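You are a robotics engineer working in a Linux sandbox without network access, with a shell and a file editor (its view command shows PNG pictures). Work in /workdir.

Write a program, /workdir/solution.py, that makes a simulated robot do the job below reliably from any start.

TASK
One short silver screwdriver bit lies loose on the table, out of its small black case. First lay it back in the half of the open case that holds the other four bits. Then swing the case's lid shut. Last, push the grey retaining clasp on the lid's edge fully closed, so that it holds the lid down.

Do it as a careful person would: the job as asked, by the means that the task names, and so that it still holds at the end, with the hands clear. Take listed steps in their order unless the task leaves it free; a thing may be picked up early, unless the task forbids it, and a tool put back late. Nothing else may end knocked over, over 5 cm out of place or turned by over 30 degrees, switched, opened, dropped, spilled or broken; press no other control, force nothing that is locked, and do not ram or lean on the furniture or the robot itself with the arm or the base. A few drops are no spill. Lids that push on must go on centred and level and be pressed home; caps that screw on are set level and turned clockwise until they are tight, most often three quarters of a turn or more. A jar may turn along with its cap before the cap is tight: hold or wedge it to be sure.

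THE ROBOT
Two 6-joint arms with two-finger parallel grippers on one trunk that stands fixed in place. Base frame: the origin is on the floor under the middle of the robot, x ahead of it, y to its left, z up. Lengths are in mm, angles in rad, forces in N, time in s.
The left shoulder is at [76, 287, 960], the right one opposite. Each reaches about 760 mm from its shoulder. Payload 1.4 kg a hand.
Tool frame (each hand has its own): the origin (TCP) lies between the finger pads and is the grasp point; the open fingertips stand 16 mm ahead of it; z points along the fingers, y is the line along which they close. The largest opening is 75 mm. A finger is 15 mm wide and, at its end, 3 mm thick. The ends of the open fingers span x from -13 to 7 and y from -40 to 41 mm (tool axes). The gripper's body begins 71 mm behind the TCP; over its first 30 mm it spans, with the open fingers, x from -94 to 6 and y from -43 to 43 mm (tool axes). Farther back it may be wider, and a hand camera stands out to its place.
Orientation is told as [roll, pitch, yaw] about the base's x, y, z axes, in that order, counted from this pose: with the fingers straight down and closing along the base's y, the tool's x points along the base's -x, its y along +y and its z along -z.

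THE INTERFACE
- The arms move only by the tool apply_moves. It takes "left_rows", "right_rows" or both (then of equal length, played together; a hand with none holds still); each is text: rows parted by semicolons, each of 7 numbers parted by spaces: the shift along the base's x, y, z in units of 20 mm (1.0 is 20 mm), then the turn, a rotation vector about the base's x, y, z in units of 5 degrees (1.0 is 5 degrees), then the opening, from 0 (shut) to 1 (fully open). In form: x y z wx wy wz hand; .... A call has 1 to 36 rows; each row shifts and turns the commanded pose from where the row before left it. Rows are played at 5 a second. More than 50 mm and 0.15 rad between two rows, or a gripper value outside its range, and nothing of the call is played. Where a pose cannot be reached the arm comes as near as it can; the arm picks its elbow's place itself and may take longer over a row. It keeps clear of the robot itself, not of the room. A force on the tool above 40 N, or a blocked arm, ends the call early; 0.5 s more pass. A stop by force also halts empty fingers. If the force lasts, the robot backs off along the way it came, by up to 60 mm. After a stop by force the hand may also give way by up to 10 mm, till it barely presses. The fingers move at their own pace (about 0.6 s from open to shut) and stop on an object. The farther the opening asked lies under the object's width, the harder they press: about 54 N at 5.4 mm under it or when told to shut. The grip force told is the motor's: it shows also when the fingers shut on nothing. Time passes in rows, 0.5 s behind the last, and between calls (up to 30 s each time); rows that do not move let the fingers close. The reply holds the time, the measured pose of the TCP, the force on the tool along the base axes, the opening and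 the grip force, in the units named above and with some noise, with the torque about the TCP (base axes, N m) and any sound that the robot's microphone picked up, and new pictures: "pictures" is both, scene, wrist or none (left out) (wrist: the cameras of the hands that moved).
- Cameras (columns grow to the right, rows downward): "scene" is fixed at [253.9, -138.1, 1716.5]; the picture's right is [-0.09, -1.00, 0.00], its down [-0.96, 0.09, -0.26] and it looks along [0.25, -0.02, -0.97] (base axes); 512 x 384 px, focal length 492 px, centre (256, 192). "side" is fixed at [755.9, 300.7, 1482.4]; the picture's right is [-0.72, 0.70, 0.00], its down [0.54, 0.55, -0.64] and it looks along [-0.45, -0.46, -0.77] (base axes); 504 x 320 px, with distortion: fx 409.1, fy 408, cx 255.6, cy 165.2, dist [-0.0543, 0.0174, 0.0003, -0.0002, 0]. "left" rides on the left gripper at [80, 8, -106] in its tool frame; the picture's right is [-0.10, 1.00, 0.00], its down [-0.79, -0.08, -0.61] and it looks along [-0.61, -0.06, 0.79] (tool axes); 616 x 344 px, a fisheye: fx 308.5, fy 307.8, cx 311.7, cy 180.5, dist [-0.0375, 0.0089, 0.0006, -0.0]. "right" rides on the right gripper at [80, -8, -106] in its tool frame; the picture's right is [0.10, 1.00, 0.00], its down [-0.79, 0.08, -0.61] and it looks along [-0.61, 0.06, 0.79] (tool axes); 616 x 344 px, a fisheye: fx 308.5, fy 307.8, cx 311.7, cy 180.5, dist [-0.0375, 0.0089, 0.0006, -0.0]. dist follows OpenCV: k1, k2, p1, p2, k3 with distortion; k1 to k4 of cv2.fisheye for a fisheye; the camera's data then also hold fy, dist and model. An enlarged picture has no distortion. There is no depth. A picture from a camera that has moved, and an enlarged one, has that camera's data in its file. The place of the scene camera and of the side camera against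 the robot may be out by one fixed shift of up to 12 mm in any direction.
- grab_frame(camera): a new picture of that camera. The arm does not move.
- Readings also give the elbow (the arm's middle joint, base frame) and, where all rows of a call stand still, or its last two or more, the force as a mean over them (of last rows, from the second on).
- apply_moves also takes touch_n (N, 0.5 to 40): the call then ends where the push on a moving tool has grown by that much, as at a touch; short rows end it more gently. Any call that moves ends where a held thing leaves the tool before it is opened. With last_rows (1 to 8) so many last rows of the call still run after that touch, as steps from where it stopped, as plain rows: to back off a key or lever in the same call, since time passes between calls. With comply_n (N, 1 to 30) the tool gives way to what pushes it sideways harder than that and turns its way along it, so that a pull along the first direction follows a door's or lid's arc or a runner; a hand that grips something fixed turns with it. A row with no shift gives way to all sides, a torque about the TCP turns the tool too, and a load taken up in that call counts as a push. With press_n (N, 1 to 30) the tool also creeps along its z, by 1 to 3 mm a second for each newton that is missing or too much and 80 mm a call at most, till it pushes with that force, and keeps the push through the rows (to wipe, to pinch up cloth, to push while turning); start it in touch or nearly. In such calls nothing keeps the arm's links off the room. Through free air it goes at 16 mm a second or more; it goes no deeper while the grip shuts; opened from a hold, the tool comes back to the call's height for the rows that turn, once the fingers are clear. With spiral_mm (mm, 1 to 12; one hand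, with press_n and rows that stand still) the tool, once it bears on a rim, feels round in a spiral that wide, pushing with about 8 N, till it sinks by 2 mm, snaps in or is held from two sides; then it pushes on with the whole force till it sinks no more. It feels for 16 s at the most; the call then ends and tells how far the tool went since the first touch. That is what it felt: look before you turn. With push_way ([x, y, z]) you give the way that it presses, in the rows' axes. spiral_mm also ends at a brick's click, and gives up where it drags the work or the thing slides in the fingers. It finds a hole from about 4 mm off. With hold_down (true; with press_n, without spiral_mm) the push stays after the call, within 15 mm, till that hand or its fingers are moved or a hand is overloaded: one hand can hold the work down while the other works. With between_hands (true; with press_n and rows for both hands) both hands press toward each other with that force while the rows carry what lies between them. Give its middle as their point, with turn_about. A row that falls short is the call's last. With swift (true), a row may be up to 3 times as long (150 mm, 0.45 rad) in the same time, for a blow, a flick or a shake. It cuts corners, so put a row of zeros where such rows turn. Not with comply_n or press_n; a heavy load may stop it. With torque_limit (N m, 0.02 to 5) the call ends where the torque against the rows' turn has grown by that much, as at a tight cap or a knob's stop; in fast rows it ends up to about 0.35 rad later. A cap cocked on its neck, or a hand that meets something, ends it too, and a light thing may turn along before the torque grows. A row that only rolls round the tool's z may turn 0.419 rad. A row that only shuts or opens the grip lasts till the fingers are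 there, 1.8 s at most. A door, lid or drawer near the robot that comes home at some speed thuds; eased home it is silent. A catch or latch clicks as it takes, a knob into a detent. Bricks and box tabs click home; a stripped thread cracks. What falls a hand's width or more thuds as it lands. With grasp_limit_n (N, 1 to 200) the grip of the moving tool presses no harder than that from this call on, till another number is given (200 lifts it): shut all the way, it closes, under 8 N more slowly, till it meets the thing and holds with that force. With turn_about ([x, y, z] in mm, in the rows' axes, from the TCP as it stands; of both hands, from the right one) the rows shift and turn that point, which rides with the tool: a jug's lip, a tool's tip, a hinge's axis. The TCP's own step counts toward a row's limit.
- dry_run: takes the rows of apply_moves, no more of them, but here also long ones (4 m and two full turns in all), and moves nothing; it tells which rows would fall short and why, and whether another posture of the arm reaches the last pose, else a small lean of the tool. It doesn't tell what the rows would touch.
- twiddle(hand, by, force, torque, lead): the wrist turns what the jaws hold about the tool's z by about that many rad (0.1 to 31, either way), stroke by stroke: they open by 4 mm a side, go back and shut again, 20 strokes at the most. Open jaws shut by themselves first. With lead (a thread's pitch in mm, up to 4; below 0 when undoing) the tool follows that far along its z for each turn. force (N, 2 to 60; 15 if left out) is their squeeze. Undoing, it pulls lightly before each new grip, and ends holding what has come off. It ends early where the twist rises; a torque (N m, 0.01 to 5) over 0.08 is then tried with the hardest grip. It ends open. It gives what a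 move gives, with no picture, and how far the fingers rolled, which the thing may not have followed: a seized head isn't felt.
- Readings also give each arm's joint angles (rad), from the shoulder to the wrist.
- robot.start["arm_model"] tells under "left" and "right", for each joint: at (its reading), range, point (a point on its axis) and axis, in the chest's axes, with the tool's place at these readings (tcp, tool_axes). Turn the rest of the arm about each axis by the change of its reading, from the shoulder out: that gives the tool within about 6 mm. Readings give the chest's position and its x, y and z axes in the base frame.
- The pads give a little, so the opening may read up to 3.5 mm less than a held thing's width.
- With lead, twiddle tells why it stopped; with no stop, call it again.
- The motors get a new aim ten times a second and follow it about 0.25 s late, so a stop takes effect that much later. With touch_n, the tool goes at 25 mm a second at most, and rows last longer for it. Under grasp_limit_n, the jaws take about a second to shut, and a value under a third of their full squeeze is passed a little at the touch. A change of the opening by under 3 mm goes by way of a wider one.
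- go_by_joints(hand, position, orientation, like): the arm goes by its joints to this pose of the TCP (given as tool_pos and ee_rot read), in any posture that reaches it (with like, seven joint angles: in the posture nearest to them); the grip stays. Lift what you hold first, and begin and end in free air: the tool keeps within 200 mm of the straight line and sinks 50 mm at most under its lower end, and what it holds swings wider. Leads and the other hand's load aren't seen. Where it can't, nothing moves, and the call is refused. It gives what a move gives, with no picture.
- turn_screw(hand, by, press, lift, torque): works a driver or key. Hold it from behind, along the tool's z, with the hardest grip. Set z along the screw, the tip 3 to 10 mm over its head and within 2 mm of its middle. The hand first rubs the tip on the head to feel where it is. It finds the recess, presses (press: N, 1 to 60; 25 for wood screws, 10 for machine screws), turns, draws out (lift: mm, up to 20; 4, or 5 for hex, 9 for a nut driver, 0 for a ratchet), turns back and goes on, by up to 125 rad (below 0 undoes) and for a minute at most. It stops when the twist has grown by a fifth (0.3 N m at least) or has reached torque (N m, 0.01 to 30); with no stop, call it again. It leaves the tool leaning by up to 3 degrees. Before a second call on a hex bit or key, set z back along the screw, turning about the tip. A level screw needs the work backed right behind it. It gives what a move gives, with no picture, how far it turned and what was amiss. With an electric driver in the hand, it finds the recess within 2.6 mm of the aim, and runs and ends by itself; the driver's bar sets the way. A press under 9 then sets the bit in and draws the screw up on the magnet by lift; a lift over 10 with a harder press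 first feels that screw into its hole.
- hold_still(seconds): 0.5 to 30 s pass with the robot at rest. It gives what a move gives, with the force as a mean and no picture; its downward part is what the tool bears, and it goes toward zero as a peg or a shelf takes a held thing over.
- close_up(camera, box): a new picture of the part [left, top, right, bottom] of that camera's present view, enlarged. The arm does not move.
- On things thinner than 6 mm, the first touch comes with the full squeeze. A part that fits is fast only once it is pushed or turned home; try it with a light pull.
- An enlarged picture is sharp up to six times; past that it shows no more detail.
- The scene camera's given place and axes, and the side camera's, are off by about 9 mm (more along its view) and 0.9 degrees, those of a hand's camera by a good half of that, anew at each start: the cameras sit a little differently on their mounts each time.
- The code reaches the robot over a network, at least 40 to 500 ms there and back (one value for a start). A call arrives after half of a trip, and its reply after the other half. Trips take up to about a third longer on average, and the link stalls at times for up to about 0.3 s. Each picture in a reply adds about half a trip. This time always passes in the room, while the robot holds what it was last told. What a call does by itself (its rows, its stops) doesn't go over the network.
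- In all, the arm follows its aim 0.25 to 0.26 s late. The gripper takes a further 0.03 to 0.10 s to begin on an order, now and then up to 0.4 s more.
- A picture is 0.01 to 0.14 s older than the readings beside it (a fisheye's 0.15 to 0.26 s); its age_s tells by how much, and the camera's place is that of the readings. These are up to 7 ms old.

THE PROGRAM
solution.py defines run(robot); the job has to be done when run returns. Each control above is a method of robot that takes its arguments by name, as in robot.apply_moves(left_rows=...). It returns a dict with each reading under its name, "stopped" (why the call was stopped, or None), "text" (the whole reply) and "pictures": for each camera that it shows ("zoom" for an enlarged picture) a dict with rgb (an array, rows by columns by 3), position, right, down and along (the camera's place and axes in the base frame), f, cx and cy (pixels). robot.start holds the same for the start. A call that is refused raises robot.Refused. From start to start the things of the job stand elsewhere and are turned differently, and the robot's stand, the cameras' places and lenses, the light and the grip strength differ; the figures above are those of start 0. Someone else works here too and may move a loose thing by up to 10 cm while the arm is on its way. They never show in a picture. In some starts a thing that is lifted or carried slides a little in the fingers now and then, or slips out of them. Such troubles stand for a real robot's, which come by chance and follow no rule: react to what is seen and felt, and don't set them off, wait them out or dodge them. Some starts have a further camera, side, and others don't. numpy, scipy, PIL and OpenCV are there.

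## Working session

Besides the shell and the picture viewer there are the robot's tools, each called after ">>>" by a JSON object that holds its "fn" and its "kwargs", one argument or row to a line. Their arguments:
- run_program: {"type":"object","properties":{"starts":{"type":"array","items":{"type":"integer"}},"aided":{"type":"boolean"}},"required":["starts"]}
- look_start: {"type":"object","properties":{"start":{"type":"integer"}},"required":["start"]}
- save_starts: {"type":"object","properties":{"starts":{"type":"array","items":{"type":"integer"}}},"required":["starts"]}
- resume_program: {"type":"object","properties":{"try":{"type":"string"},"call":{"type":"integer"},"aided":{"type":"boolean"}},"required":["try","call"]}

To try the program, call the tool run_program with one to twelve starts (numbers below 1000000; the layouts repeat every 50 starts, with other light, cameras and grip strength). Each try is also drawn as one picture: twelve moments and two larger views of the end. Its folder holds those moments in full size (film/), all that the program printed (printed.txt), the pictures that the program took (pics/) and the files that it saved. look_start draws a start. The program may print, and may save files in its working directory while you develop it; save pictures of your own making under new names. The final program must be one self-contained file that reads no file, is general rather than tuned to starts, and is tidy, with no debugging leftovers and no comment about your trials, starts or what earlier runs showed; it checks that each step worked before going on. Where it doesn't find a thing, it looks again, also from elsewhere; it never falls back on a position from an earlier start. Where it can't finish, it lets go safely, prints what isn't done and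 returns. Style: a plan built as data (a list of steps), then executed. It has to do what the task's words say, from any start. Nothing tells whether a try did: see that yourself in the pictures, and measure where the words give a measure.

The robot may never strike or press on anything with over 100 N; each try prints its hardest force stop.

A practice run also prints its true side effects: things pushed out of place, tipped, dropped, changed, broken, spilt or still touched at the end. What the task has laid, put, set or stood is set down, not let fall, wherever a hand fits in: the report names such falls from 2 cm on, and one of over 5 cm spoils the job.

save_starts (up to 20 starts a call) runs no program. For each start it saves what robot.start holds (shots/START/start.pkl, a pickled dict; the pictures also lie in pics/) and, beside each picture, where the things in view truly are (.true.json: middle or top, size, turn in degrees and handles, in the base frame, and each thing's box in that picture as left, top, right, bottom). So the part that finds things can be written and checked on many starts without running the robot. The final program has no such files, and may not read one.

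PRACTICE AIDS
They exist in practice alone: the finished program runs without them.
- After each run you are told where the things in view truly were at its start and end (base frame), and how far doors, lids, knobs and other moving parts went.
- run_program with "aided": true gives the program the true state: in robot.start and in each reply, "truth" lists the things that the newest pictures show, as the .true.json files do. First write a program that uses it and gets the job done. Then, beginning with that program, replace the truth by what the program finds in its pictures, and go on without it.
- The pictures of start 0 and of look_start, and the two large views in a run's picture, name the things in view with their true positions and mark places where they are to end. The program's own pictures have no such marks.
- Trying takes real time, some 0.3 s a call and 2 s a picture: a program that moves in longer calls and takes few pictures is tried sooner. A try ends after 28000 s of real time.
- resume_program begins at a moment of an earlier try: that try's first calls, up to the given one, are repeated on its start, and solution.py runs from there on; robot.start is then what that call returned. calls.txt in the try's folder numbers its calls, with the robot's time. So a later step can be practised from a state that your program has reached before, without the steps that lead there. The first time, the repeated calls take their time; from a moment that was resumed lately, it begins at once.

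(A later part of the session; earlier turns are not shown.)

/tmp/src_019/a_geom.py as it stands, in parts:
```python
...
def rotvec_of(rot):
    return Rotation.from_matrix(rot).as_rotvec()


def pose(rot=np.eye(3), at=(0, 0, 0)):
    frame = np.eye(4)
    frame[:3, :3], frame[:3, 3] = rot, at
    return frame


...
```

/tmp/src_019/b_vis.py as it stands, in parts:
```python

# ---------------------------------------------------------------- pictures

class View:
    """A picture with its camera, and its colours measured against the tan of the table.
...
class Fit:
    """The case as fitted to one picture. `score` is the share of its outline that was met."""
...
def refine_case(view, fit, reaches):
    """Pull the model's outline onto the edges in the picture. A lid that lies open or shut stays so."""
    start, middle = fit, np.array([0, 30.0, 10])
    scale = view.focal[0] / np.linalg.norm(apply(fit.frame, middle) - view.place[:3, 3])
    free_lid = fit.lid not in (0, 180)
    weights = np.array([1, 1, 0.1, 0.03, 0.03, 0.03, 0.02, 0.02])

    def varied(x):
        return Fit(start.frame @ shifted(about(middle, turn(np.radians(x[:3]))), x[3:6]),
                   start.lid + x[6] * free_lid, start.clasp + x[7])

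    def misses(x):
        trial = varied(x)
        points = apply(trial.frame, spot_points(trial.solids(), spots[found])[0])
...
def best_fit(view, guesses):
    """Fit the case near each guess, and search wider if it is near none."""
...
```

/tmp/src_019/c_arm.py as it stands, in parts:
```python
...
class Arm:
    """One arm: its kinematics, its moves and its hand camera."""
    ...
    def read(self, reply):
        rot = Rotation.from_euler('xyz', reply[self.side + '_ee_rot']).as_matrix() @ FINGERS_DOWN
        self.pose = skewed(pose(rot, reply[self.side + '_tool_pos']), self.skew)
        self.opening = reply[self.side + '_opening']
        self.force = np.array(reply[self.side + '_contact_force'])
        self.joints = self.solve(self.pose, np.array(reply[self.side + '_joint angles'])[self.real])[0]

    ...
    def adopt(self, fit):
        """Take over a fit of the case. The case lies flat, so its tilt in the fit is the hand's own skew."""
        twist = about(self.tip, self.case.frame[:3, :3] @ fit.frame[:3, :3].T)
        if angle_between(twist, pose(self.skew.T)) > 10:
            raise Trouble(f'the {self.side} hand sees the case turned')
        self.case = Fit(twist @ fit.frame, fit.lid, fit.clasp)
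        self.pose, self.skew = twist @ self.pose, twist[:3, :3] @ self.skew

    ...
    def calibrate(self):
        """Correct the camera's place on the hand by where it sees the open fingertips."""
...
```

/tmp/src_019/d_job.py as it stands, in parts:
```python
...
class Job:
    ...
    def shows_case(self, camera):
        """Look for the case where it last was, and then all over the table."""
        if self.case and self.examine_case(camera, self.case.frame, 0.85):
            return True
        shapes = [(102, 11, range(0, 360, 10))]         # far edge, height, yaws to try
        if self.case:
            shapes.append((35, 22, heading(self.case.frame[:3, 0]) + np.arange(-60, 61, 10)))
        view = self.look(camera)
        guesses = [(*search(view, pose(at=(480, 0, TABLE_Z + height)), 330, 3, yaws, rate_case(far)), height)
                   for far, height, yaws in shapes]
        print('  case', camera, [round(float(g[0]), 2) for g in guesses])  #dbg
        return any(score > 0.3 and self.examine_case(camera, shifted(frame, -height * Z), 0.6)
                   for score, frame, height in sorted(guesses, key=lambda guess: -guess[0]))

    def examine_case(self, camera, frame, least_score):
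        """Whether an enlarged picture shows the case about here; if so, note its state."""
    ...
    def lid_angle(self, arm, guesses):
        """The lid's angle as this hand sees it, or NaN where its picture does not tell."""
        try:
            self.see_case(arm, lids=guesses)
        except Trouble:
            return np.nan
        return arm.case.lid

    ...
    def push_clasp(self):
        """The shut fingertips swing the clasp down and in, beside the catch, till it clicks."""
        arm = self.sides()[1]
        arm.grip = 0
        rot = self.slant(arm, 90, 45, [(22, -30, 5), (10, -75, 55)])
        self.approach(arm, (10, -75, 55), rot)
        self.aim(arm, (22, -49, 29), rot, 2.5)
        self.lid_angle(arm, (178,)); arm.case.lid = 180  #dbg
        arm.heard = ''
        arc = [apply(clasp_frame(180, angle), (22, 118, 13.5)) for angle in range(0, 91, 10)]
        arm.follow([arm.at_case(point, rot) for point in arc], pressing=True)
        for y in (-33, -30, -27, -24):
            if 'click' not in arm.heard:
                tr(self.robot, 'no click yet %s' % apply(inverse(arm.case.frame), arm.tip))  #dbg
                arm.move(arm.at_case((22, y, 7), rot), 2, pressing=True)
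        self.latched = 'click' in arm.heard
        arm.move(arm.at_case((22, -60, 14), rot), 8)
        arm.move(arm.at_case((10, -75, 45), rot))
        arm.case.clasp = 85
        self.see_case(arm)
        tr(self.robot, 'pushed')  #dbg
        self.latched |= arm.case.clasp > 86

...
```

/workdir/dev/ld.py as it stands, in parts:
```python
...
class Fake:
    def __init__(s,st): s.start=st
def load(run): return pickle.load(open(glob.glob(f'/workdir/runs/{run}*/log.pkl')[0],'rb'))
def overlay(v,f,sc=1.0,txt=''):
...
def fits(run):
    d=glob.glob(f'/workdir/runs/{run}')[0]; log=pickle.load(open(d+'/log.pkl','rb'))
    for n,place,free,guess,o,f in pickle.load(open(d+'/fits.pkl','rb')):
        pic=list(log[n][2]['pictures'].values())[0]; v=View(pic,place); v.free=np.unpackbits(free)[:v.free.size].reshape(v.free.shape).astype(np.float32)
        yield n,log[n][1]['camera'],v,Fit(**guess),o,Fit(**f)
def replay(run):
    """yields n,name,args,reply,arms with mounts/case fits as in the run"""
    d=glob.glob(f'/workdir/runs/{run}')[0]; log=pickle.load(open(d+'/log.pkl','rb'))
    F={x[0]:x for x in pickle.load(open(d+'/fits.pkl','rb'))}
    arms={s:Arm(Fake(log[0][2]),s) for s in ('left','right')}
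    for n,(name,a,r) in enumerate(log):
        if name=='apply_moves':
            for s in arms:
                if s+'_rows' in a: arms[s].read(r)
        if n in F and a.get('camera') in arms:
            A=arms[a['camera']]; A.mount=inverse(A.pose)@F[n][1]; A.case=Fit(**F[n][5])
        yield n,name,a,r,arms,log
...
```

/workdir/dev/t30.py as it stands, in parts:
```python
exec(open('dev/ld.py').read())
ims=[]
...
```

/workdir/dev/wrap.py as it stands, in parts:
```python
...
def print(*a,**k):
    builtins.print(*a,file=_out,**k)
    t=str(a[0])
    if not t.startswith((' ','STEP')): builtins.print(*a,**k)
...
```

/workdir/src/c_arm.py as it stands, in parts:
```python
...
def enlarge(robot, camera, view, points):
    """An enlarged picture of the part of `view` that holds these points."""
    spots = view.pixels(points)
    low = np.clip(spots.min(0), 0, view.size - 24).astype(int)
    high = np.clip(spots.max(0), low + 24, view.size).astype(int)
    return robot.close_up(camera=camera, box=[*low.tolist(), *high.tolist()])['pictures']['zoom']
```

View /workdir/m.png

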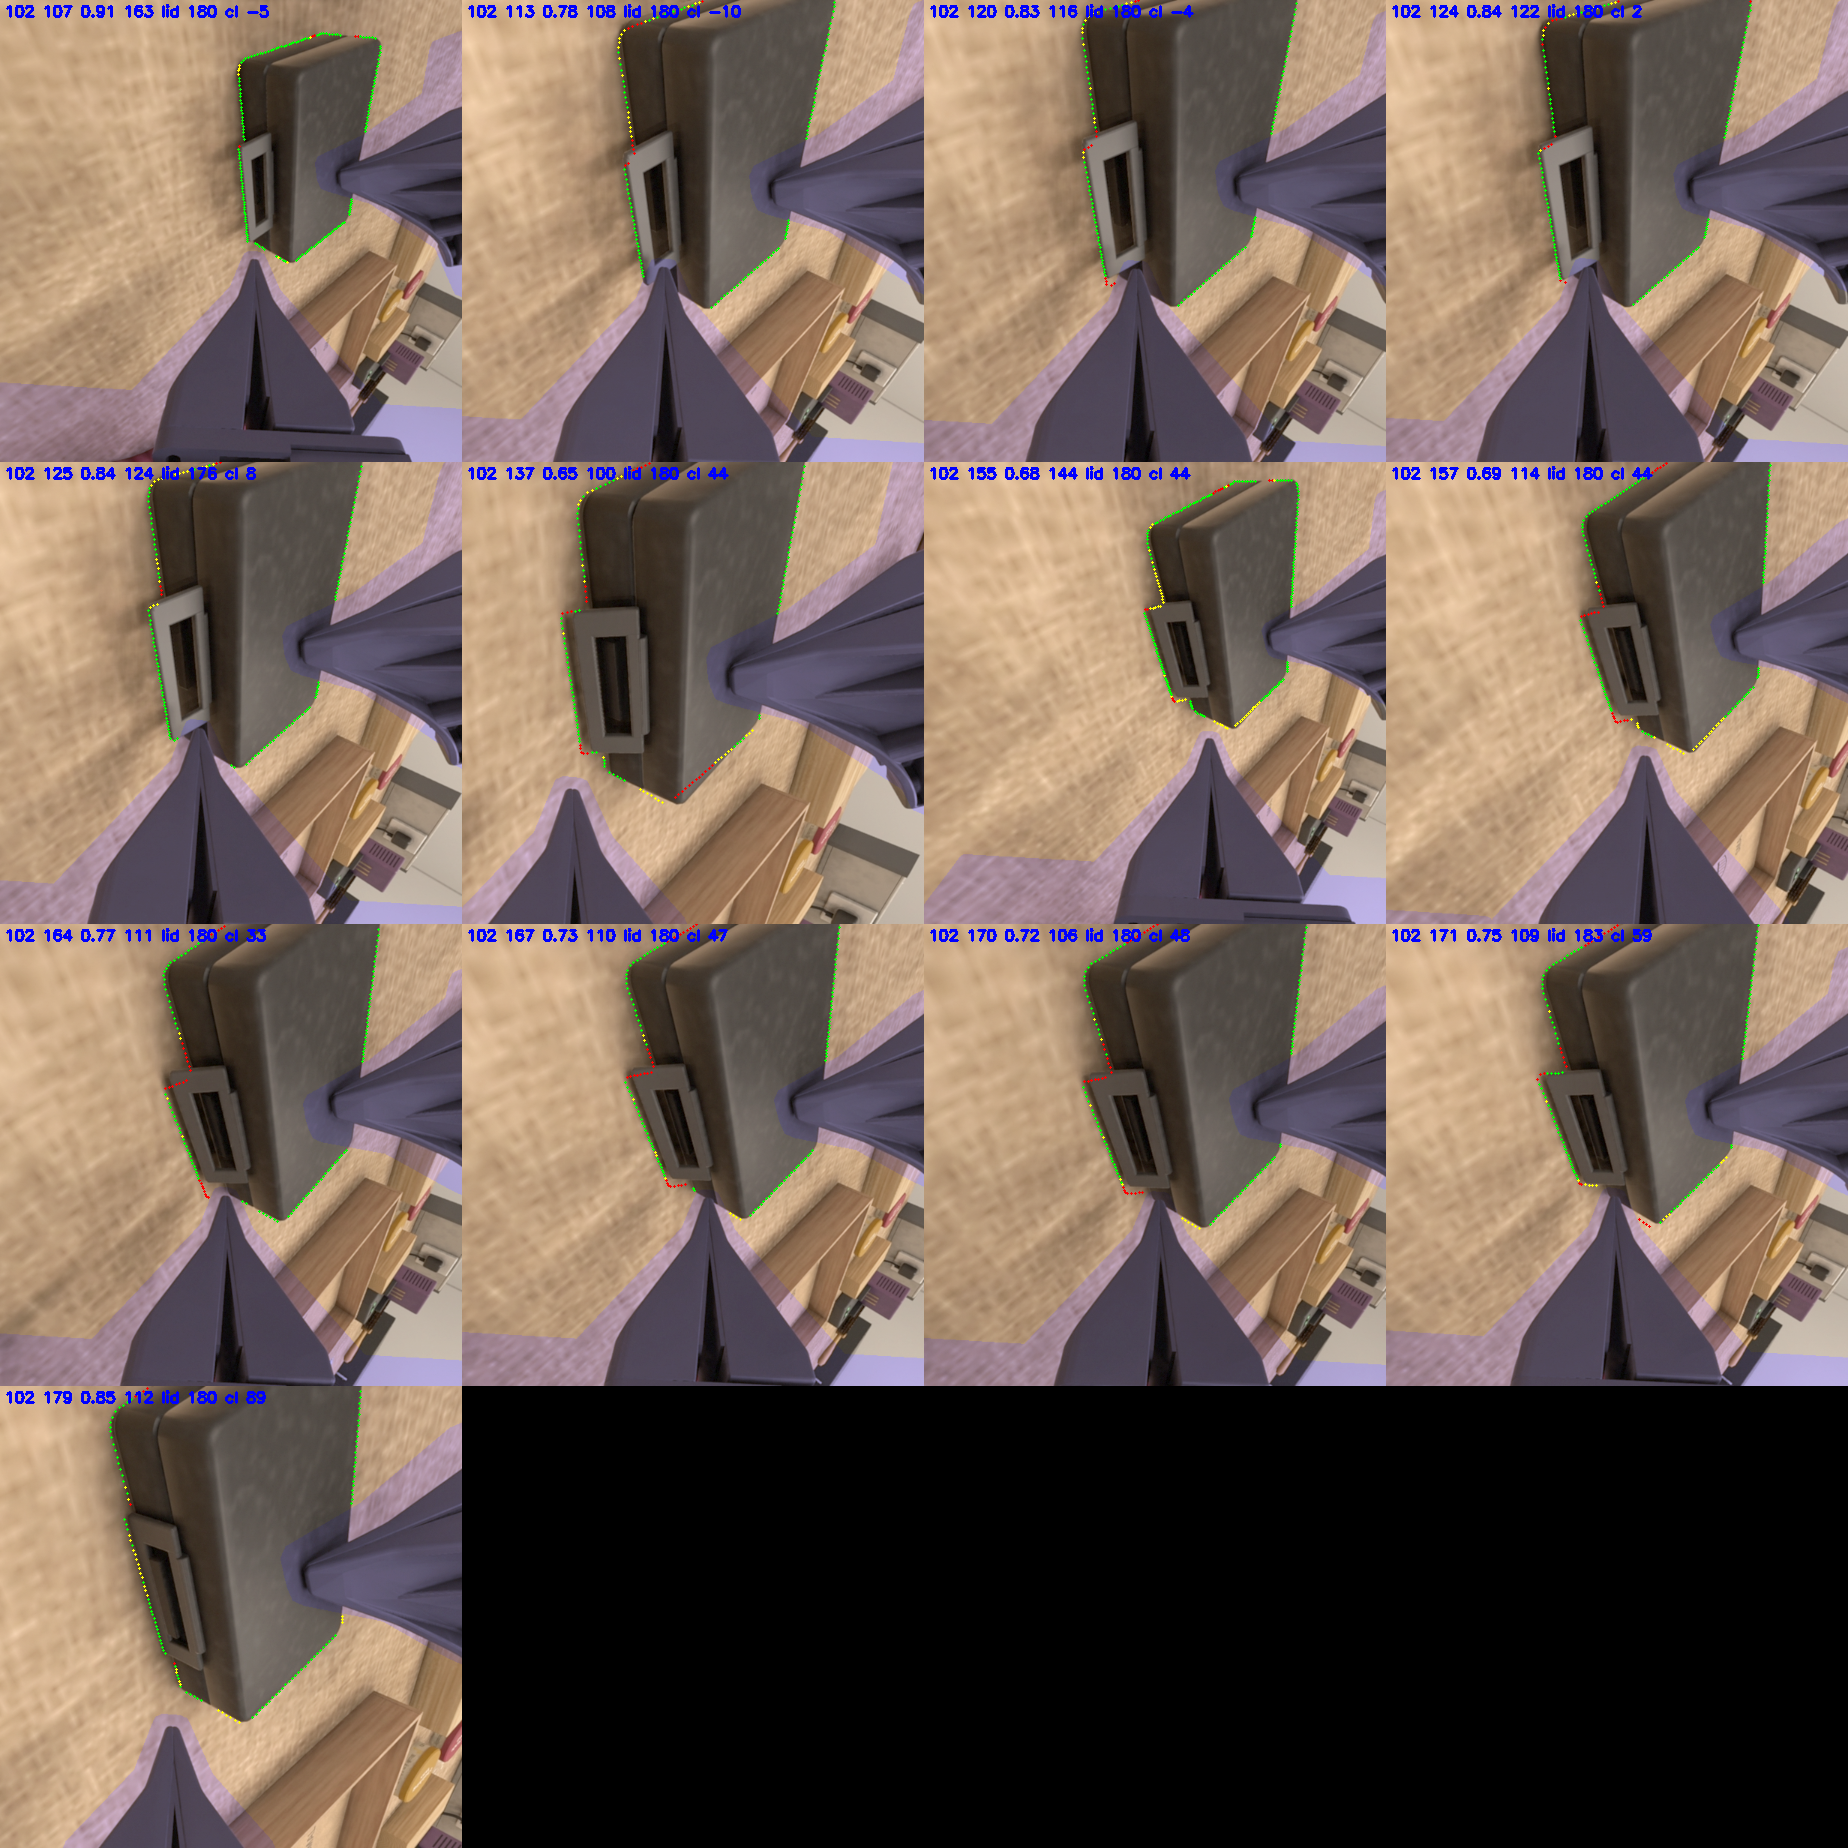

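```bash
cd /workdir; cat >> dev/ld.py <<'EOF'
def replay2(run):
    """for runs >= 019: yields n, arm, view, guesses, recorded fit; caller adopts"""
    d=glob.glob(f'/workdir/runs/{run}')[0]; log=pickle.load(open(d+'/log.pkl','rb'))
    F={x[0]:x for x in pickle.load(open(d+'/fits.pkl','rb'))}
    arms={s:Arm(Fake(log[0][2]),s) for s in ('left','right')}
    for n,(name,a,r) in enumerate(log):
        if name=='apply_moves':
            for s in arms:
                if s+'_rows' in a: arms[s].read(r)
        if name=='close_up' and a['camera'] in arms:
            A=arms[a['camera']]
            if not A.calibrated: A.robot.close_up=lambda **k:r; A.calibrate()
            elif n in F:
                _,place,free,g,states,f=F[n]; v=View(r['pictures']['zoom'],A.pose@A.mount); v.free=np.unpackbits(free)[:v.free.size].reshape(v.free.shape).astype(np.float32)
                A.case=Fit(**g)
                yield n,A,v,[Fit(g['frame'],*s) for s in states],Fit(**f)
EOF
sed -i 's/weights = np.array(\[1, 1, 0.1, 0.03, 0.03, 0.03, 0.02, 0.02\])/weights = np.array([*(SHUT_W if fit.lid == 180 else (1, 1, 0.1)), 0.03, 0.03, 0.03, 0.02, 0.02])/' src/b_vis.py
cat > dev/t31.py <<'EOF'
exec(open('dev/ld.py').read())
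for run in sys.argv[1:]:
  rows={}
  for SHUT_W in ((1,1,.1),(4,4,1),(10,10,2),(30,30,5)):
    for n,A,v,gs,f0 in replay2(run):
        if A.side!='right': continue
        if f0.lid>170: gs=[Fit(g.frame,180,g.clasp) for g in gs]
        elif f0.lid<100: continue
        f=best_fit(v,gs); A.adopt(f)
        rows.setdefault(n,[]).append('%.2f cl%3.0f %s sk%s'%(f.score,f.clasp,A.case.frame[:3,3]-[500,0,800],np.degrees(rotvec_of(A.skew))))
  print(run)
  for n,r in rows.items(): print(n,' | '.join('%-52s'%x for x in r))
EOF
python3 dev/t31.py 019_start102 019_start109 > /tmp/a & python3 dev/t31.py 019_start110 019_start111 019_start113 >/tmp/b; wait; cat /tmp/a /tmp/b
```

```text
019_start102
88 0.87 cl -0 [49.4 -1.6  5.6] sk[-1.9  1.2 -1.5]       | 0.87 cl -0 [49.4 -1.6  5.6] sk[-1.9  1.2 -1.5]       | 0.87 cl -0 [49.4 -1.6  5.6] sk[-1.9  1.2 -1.5]       | 0.87 cl -0 [49.4 -1.6  5.6] sk[-1.9  1.2 -1.5]      
107 0.91 cl -5 [49.5  1.1  5.5] sk[-2.3  1.1 -1.4]       | 0.88 cl -4 [49.4  1.1  5.9] sk[-2.1  1.1 -1.4]       | 0.87 cl -4 [49.3  1.2  6.2] sk[-2.   1.1 -1.3]       | 0.87 cl -4 [49.3  1.2  6.3] sk[-1.9  1.2 -1.4]      
113 0.78 cl-10 [51.3  0.7  5.8] sk[-3.1  0.3 -2.7]       | 0.82 cl -5 [50.9  1.9  6.1] sk[-2.4  0.7 -2.1]       | 0.83 cl -4 [50.5  1.8  6.5] sk[-2.1  0.9 -1.8]       | 0.83 cl -4 [49.3  1.3  7.1] sk[-1.9  1.2 -1.4]      
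120 0.83 cl -4 [50.8 -0.6  7.2] sk[-2.9  0.6 -2.3]       | 0.85 cl  2 [50.4  0.8  7.3] sk[-2.4  1.  -1.4]       | 0.81 cl  2 [49.7  0.2  8. ] sk[-2.1  1.  -1.6]       | 0.86 cl  3 [49.5  0.5  8.1] sk[-1.9  1.2 -1.4]      
124 0.84 cl  2 [51.5 -0.1  6.1] sk[-2.4  0.8 -1.7]       | 0.85 cl  3 [51.5 -0.1  6. ] sk[-2.5  0.8 -1.7]       | 0.83 cl  3 [51.4 -0.1  6.4] sk[-2.2  0.9 -1.7]       | 0.85 cl  4 [50.9 -0.2  6.8] sk[-1.9  1.1 -1.3]      
125 0.84 cl  3 [51.1 -0.1  5.7] sk[-2.4  0.7 -1.7]       | 0.84 cl  2 [51.1 -0.2  5.7] sk[-2.4  0.8 -1.7]       | 0.85 cl  3 [51.  -0.2  5.9] sk[-2.3  0.8 -1.7]       | 0.86 cl  3 [49.5 -0.6  6.7] sk[-2.   1.1 -1.3]      
137 0.58 cl 46 [56.2  8.3 -1.7] sk[-6.5  1.  -4.9]       | 0.62 cl 46 [56.9  7.1  7. ] sk[-2.7  1.  -7.1]       | 0.48 cl 49 [54.   5.   7.7] sk[-2.4  0.7 -4.7]       | 0.25 cl 44 [50.1  4.6  8.1] sk[-2.   1.1 -1.3]      
155 0.67 cl 44 [49.3  9.2  2.4] sk[-4.9  0.9 -2.2]       | 0.72 cl 37 [49.   8.9  5.9] sk[-3.   0.8 -2.1]       | 0.69 cl 37 [49.4  8.9  6.6] sk[-2.5  0.6 -2.4]       | 0.62 cl 38 [48.2 10.4  6.9] sk[-2.   1.1 -1.5]      
157 0.69 cl 47 [50.3  6.1  4.8] sk[-4.8  0.7 -1.6]       | 0.74 cl 36 [50.1  6.1  8.5] sk[-2.9  0.7 -1.9]       | 0.73 cl 36 [50.1  6.1  9.1] sk[-2.6  0.6 -2. ]       | 0.68 cl 37 [49.4  6.1 10.1] sk[-2.   1.1 -1.6]      
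164 0.77 cl 33 [48.7 10.2  7.3] sk[-2.6  0.9 -2.8]       | 0.77 cl 35 [48.7 10.2  7.2] sk[-2.7  0.9 -2.8]       | 0.73 cl 39 [48.7  9.9  7.4] sk[-2.5  0.7 -2.7]       | 0.69 cl 34 [48.1  9.5  8.1] sk[-2.   1.1 -2.2]      
167 0.73 cl 47 [47.8 10.5  4.9] sk[-2.3  0.4 -2.7]       | 0.74 cl 46 [47.8 10.7  4.6] sk[-2.5  0.5 -2.8]       | 0.75 cl 45 [47.7 10.7  4.6] sk[-2.5  0.6 -2.7]       | 0.66 cl 40 [47.4 11.1  5.2] sk[-2.   1.1 -2.4]      
170 0.72 cl 48 [48.1 10.   6.4] sk[-2.3  0.5 -2.6]       | 0.72 cl 46 [48.3 10.6  6.3] sk[-2.4  0.6 -3. ]       | 0.71 cl 46 [48.2 10.4  6.2] sk[-2.5  0.6 -2.7]       | 0.66 cl 42 [48.  10.8  6.7] sk[-2.   1.  -2.6]      
171 0.73 cl 46 [48.2 10.2  6.4] sk[-2.3  0.6 -2.7]       | 0.74 cl 46 [48.3 10.4  6.4] sk[-2.4  0.6 -2.8]       | 0.74 cl 46 [48.3 10.5  6.3] sk[-2.5  0.6 -2.8]       | 0.70 cl 41 [48.1 10.8  6.8] sk[-2.   1.  -2.7]      
179 0.85 cl 89 [50.8  7.9  7.1] sk[-2.5  0.7 -3.2]       | 0.85 cl 89 [50.8  7.9  7.2] sk[-2.5  0.7 -3.2]       | 0.85 cl 89 [50.8  7.9  7.2] sk[-2.5  0.7 -3.2]       | 0.78 cl 89 [50.1  8.2  7.9] sk[-2.   1.  -2.9]      
019_start109
94 0.96 cl -0 [-1.7 53.3  9.1] sk[-1.9  2.  -0.9]       | 0.96 cl -0 [-1.7 53.3  9.1] sk[-1.9  2.  -0.9]       | 0.96 cl -0 [-1.7 53.3  9.1] sk[-1.9  2.  -0.9]       | 0.96 cl -0 [-1.7 53.3  9.1] sk[-1.9  2.  -0.9]      
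112 0.94 cl-10 [-0.2 54.7  8.3] sk[-2.3  1.9 -0.2]       | 0.93 cl-10 [-0.4 54.7  8.4] sk[-2.2  1.9 -0.1]       | 0.69 cl-10 [-1.7 54.   9. ] sk[-2.   2.   0.6]       | 0.44 cl-10 [-4.6 52.3  9.4] sk[-2.   1.9  2.5]      
119 0.91 cl-10 [-0.1 55.3  8.5] sk[-3.2  1.5 -1.3]       | 0.81 cl-10 [-0.3 55.5  9.1] sk[-2.7  1.6 -1.1]       | 1.00 cl-10 [-1.3 56.3  9.6] sk[-2.1  2.  -0.2]       | 0.95 cl-10 [-0.3 57.2  9.7] sk[-1.9  2.  -1.1]      
120 0.95 cl-10 [-1.  56.5  9.1] sk[-2.5  1.9 -0.4]       | 0.87 cl-10 [-0.1 55.5  8.7] sk[-3.   1.5 -1.3]       | 0.99 cl-10 [-1.1 56.5  9.5] sk[-2.2  1.9 -0.4]       | 0.97 cl-10 [-0.7 56.9  9.8] sk[-1.9  1.9 -0.8]      
126 0.81 cl 92 [ 2.2 51.9  8.1] sk[-3.5  1.8 -0.9]       | 0.82 cl 92 [ 2.4 51.9  8.4] sk[-3.3  1.7 -0.9]       | 0.80 cl 87 [ 1.6 53.7  9.6] sk[-2.2  1.9 -0.5]       | 0.80 cl 86 [ 1.8 53.9 10.1] sk[-1.9  1.9 -0.6]      
019_start110
90 0.75 cl -1 [ 54.3 -50.4  -4.4] sk[-0.7 -0.1 -0.2]    | 0.75 cl -1 [ 54.3 -50.4  -4.4] sk[-0.7 -0.1 -0.2]    | 0.75 cl -1 [ 54.3 -50.4  -4.4] sk[-0.7 -0.1 -0.2]    | 0.75 cl -1 [ 54.3 -50.4  -4.4] sk[-0.7 -0.1 -0.2]   
108 0.85 cl -5 [ 51.1 -46.6  -1.9] sk[-0.1 -0.4 -0.8]    | 0.87 cl -5 [ 51.  -46.6  -2.6] sk[-0.5 -0.2 -0.8]    | 0.86 cl -6 [ 50.8 -46.6  -2.9] sk[-0.6 -0.1 -0.7]    | 0.85 cl -6 [ 50.6 -46.7  -2.9] sk[-0.7 -0.1 -0.5]   
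115 0.91 cl-11 [ 52.6 -50.   -1.7] sk[-0.4 -0.8 -1.5]    | 0.90 cl-11 [ 52.5 -50.   -1.8] sk[-0.5 -0.7 -1.3]    | 0.85 cl-11 [ 52.1 -50.1  -1.9] sk[-0.7 -0.3 -0.8]    | 0.81 cl-11 [ 51.9 -50.2  -1.8] sk[-0.7 -0.1 -0.6]   
118 0.93 cl-10 [ 52.9 -50.8  -0.9] sk[-0.4 -0.9 -1.4]    | 0.91 cl-10 [ 52.8 -50.8  -1.1] sk[-0.5 -0.8 -1.3]    | 0.91 cl-10 [ 52.6 -50.7  -1.3] sk[-0.7 -0.4 -0.9]    | 0.80 cl -9 [ 52.3 -50.4  -1.3] sk[-0.7 -0.1 -0.6]   
119 0.93 cl-10 [ 52.9 -50.8  -1. ] sk[-0.4 -0.9 -1.4]    | 0.92 cl-11 [ 52.9 -50.8  -1. ] sk[-0.5 -0.9 -1.4]    | 0.92 cl-11 [ 52.7 -50.8  -1.3] sk[-0.7 -0.5 -1. ]    | 0.78 cl -9 [ 52.3 -50.3  -1.4] sk[-0.7 -0.1 -0.6]   
125 0.80 cl 90 [ 53.8 -50.1  -0.7] sk[-0.4 -0.5 -2.2]    | 0.81 cl 90 [ 54.1 -50.1  -0.8] sk[-0.4 -0.6 -2.3]    | 0.81 cl 90 [ 54.  -50.   -1.3] sk[-0.7 -0.5 -2.1]    | 0.70 cl 90 [ 52.  -50.6  -1. ] sk[-0.7 -0.1 -1.1]   
019_start111
89 0.97 cl -0 [-0.5 -3.3 10.3] sk[-2.5  1.  -1.4]       | 0.97 cl -0 [-0.5 -3.3 10.3] sk[-2.5  1.  -1.4]       | 0.97 cl -0 [-0.5 -3.3 10.3] sk[-2.5  1.  -1.4]       | 0.97 cl -0 [-0.5 -3.3 10.3] sk[-2.5  1.  -1.4]      
108 0.94 cl -2 [-0.6 -0.3  9.3] sk[-3.3  0.8 -1.1]       | 0.92 cl -2 [-0.6 -0.3  9.9] sk[-3.   0.8 -1.2]       | 0.90 cl -2 [-0.7 -0.2 10.5] sk[-2.7  0.9 -1.1]       | 0.86 cl -2 [-0.6 -0.1 10.7] sk[-2.5  1.  -1.2]      
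114 0.98 cl -4 [-1.1 -0.5  9.9] sk[-3.3  0.8 -1.2]       | 0.98 cl -4 [-1.1 -0.5 10.1] sk[-3.2  0.8 -1.2]       | 0.98 cl -3 [-1.1 -0.8 10.7] sk[-2.8  0.8 -1.2]       | 0.90 cl -2 [-1.2 -0.9 11.1] sk[-2.6  0.9 -1.1]      
115 0.92 cl -4 [-0.7 -0.2  9.9] sk[-3.3  0.7 -1.6]       | 0.93 cl -4 [-0.8 -0.2  9.9] sk[-3.3  0.7 -1.5]       | 0.92 cl -3 [-0.8 -0.4 10.5] sk[-2.9  0.7 -1.5]       | 0.86 cl -2 [-1.  -0.7 11.1] sk[-2.6  0.9 -1.3]      
127 0.84 cl 88 [ 1.4 -0.9 10.5] sk[-3.2  0.9 -1.7]       | 0.85 cl 88 [ 1.4 -0.9 10.5] sk[-3.2  0.9 -1.7]       | 0.88 cl 88 [ 1.5 -1.  11. ] sk[-3.   0.8 -1.7]       | 0.90 cl 88 [ 1.2 -1.1 11.7] sk[-2.6  0.9 -1.6]      
019_start113
71 0.82 cl -0 [-0.9 47.8  4.7] sk[-1.4  1.2 -2. ]       | 0.82 cl -0 [-0.9 47.8  4.7] sk[-1.4  1.2 -2. ]       | 0.82 cl -0 [-0.9 47.8  4.7] sk[-1.4  1.2 -2. ]       | 0.82 cl -0 [-0.9 47.8  4.7] sk[-1.4  1.2 -2. ]      
87 0.88 cl -6 [ 0.3 50.3  5.7] sk[-2.1  1.2 -2.1]       | 0.88 cl -4 [ 0.2 50.3  6.2] sk[-1.8  1.1 -2. ]       | 0.89 cl -5 [ 0.1 50.3  6.6] sk[-1.5  1.1 -2. ]       | 0.89 cl -5 [ 0.1 50.3  6.8] sk[-1.4  1.2 -2. ]      
94 0.85 cl -6 [ 1.6 50.8  5.4] sk[-2.9  1.1 -1.9]       | 0.85 cl -5 [ 1.8 50.7  6. ] sk[-2.5  0.9 -2.1]       | 0.72 cl -4 [ 1.4 49.7  7.6] sk[-1.6  1.1 -1.9]       | 0.74 cl -4 [ 1.3 49.4  8. ] sk[-1.5  1.2 -1.8]      
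101 0.66 cl-11 [ 1.5 49.4  5.1] sk[-3.6  1.1 -2. ]       | 0.88 cl -6 [ 1.5 50.7  5.9] sk[-2.6  1.1 -2. ]       | 0.83 cl -4 [ 1.5 50.3  6.9] sk[-1.8  1.  -2. ]       | 0.73 cl -4 [ 1.2 49.7  7.8] sk[-1.5  1.2 -1.9]      
104 0.72 cl-11 [ 2.5 46.9  4.7] sk[-4.   1.1 -1.9]       | 0.70 cl-11 [ 2.8 46.8  5.6] sk[-3.3  0.9 -2.3]       | 0.78 cl-11 [ 2.6 48.8  6.4] sk[-2.   1.  -2.2]       | 0.62 cl-11 [ 2.2 48.   7.5] sk[-1.5  1.2 -1.8]      
105 0.83 cl-11 [ 2.4 48.8  5.4] sk[-2.8  1.2 -1.7]       | 0.82 cl-11 [ 2.5 48.9  5.1] sk[-3.   1.1 -1.8]       | 0.76 cl-11 [ 2.8 48.9  6.2] sk[-2.1  0.9 -2.2]       | 0.60 cl-11 [ 2.3 48.1  7.4] sk[-1.5  1.2 -1.9]      
109 0.66 cl 84 [ 1.5 48.5  6.6] sk[-2.2  1.4 -2.2]       | 0.67 cl 90 [ 2.1 46.7  5.8] sk[-2.9  1.2 -2.7]       | 0.70 cl 84 [ 1.7 48.3  6.8] sk[-2.   1.2 -2.4]       | 0.71 cl 84 [ 1.3 48.   7.8] sk[-1.5  1.2 -2.1]      
```

```bash
cd /workdir; python3 - <<'EOF'
p='/workdir/src/b_vis.py'; s=open(p).read()
def rep(a,b):
    global s
    assert s.count(a)==1,(s.count(a),a); s=s.replace(a,b)
rep('''    weights = np.array([*(SHUT_W if fit.lid == 180 else (1, 1, 0.1)), 0.03, 0.03, 0.03, 0.02, 0.02])
''','''    tilt = 5 if fit.lid > 160 else 1        # the outline of the shut case tells little of its tilt
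    weights = np.array([tilt, tilt, 0.1, 0.03, 0.03, 0.03, 0.02, 0.02])
''')
open(p,'w').write(s)
p='/workdir/src/d_job.py'; s=open(p).read()
rep("        self.lid_angle(arm, (178,)); arm.case.lid = 180  #dbg\n","")
rep("(22, y, 7)","(22, y, 8)")
rep("self.examine_case(camera, self.case.frame, 0.85)","self.examine_case(camera, self.case.frame, 0.78)")
open(p,'w').write(s)
EOF
./mk.sh; grep -h "fit \|new shaft\|held:\|at bit\|hand sees" runs/019_start11[013]/dbg.txt
```

```text
  fit 1.00 251 lid 0 clasp -1 [564.  -56.6 811.8] yaw 0
  new shaft 0.15 None
  hand sees bit 0.69 [14.8 13.7 71.2] -111.5 shaft -8.1 (0.64)
  hand sees bit 0.75 [ 3.1 -0.8 37.3] -111.5 shaft -8.1 (0.76)
  hand sees bit 0.57 [ 4.5 -0.  11.3] -111.5 shaft -8.4 (0.48)
  at bit -4.085399960299469 -0.039758825318870095 0.002012399640529674 floor 800.5053834949318 801.9589029198673
  held: prior 4.1 1 shaft -3.4 (0.39) beyond 0.22
  held: prior 4.6 1 shaft -3.4 (0.36) beyond 0.26
  held: prior 4.6 1 shaft -3.4 (0.58) beyond 0.27
  fit 1.00 252 lid 0 clasp -0 [563.9 -56.6 811.9] yaw 0
  new shaft 0.57 (array([-30.,   8.]), 90)
  fit 0.99 143 lid 180 clasp -3 [563.5 -54.8 813.4] yaw 0
  fit 0.99 109 lid 180 clasp 87 [563.5 -54.5 813. ] yaw 0
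  fit 1.00 254 lid 0 clasp 1 [481.3 -11.5 813.3] yaw 0
  new shaft 0.15 None
  hand sees bit 0.59 [-10.7 -23.   72.8] -96.5 shaft -8.0 (0.57)
  hand sees bit 0.78 [ 6.5 -2.2 35.9] -95.0 shaft -7.8 (0.77)
  hand sees bit 0.58 [-0.6  2.  12.3] -95.0 shaft -7.1 (0.59)
  at bit -0.8762848523666378 1.988120951309952 0.0013112166418106465 floor 798.9972525781167 802.9044365209686
  held: prior 0.9 1 shaft -5.6 (0.36) beyond 0.16
  held: prior 2.4 1 shaft -5.9 (0.31) beyond 0.18
  held: prior 2.1 1 shaft -5.9 (0.47) beyond 0.19
  fit 1.00 253 lid 0 clasp 1 [481.3 -11.5 813.2] yaw 0
  new shaft 0.63 (array([-27.,   5.]), 93)
  fit 0.94 74 lid 180 clasp -2 [481.1  -8.1 809.5] yaw 1
  fit 0.87 61 lid 180 clasp -41 [486.8  17.8 728.4] yaw 1
  fit 0.87 61 lid 180 clasp 66 [486.8  17.9 728.4] yaw 1
  fit 0.49 135 lid -2 clasp 0 [444.2  86.1 454.2] yaw -88
  fit 0.87 114 lid 180 clasp 85 [461.4 -17.9 750.4] yaw 1
  fit 0.99 266 lid 0 clasp -1 [495.7  57.  797.9] yaw 0
  new shaft 0.15 None
  hand sees bit 0.43 [13.4 -4.1 78.4] -48.5 shaft -3.9 (0.76)
  hand sees bit 0.42 [ 7.7 -0.1 35.1] -50.0 shaft -2.9 (0.81)
  hand sees bit 0.38 [-7.2 -0.8 15.6] -50.0 shaft -7.8 (0.90)
  at bit -6.933913514279027 0.6943517363094998 -0.4451435430084305 floor 799.6980228850822 801.9362144166819
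  held: prior -6.9 -1 shaft 3.6 (0.34) beyond 0.93
  held: prior -4.4 -1 shaft 3.6 (0.41) beyond 0.34
  held: prior -4.4 -1 shaft 3.6 (0.41) beyond 0.14
  fit 0.99 266 lid 0 clasp -1 [495.7  57.  797.9] yaw 0
  new shaft 0.63 (array([-29.,  -9.]), 90)
  fit 0.86 145 lid 180 clasp -5 [496.9  58.5 796. ] yaw 1
  fit 0.68 88 lid 180 clasp 85 [496.3  58.7 797.3] yaw 1
  fit 0.68 88 lid 180 clasp 85 [496.3  58.7 797.2] yaw 1
```

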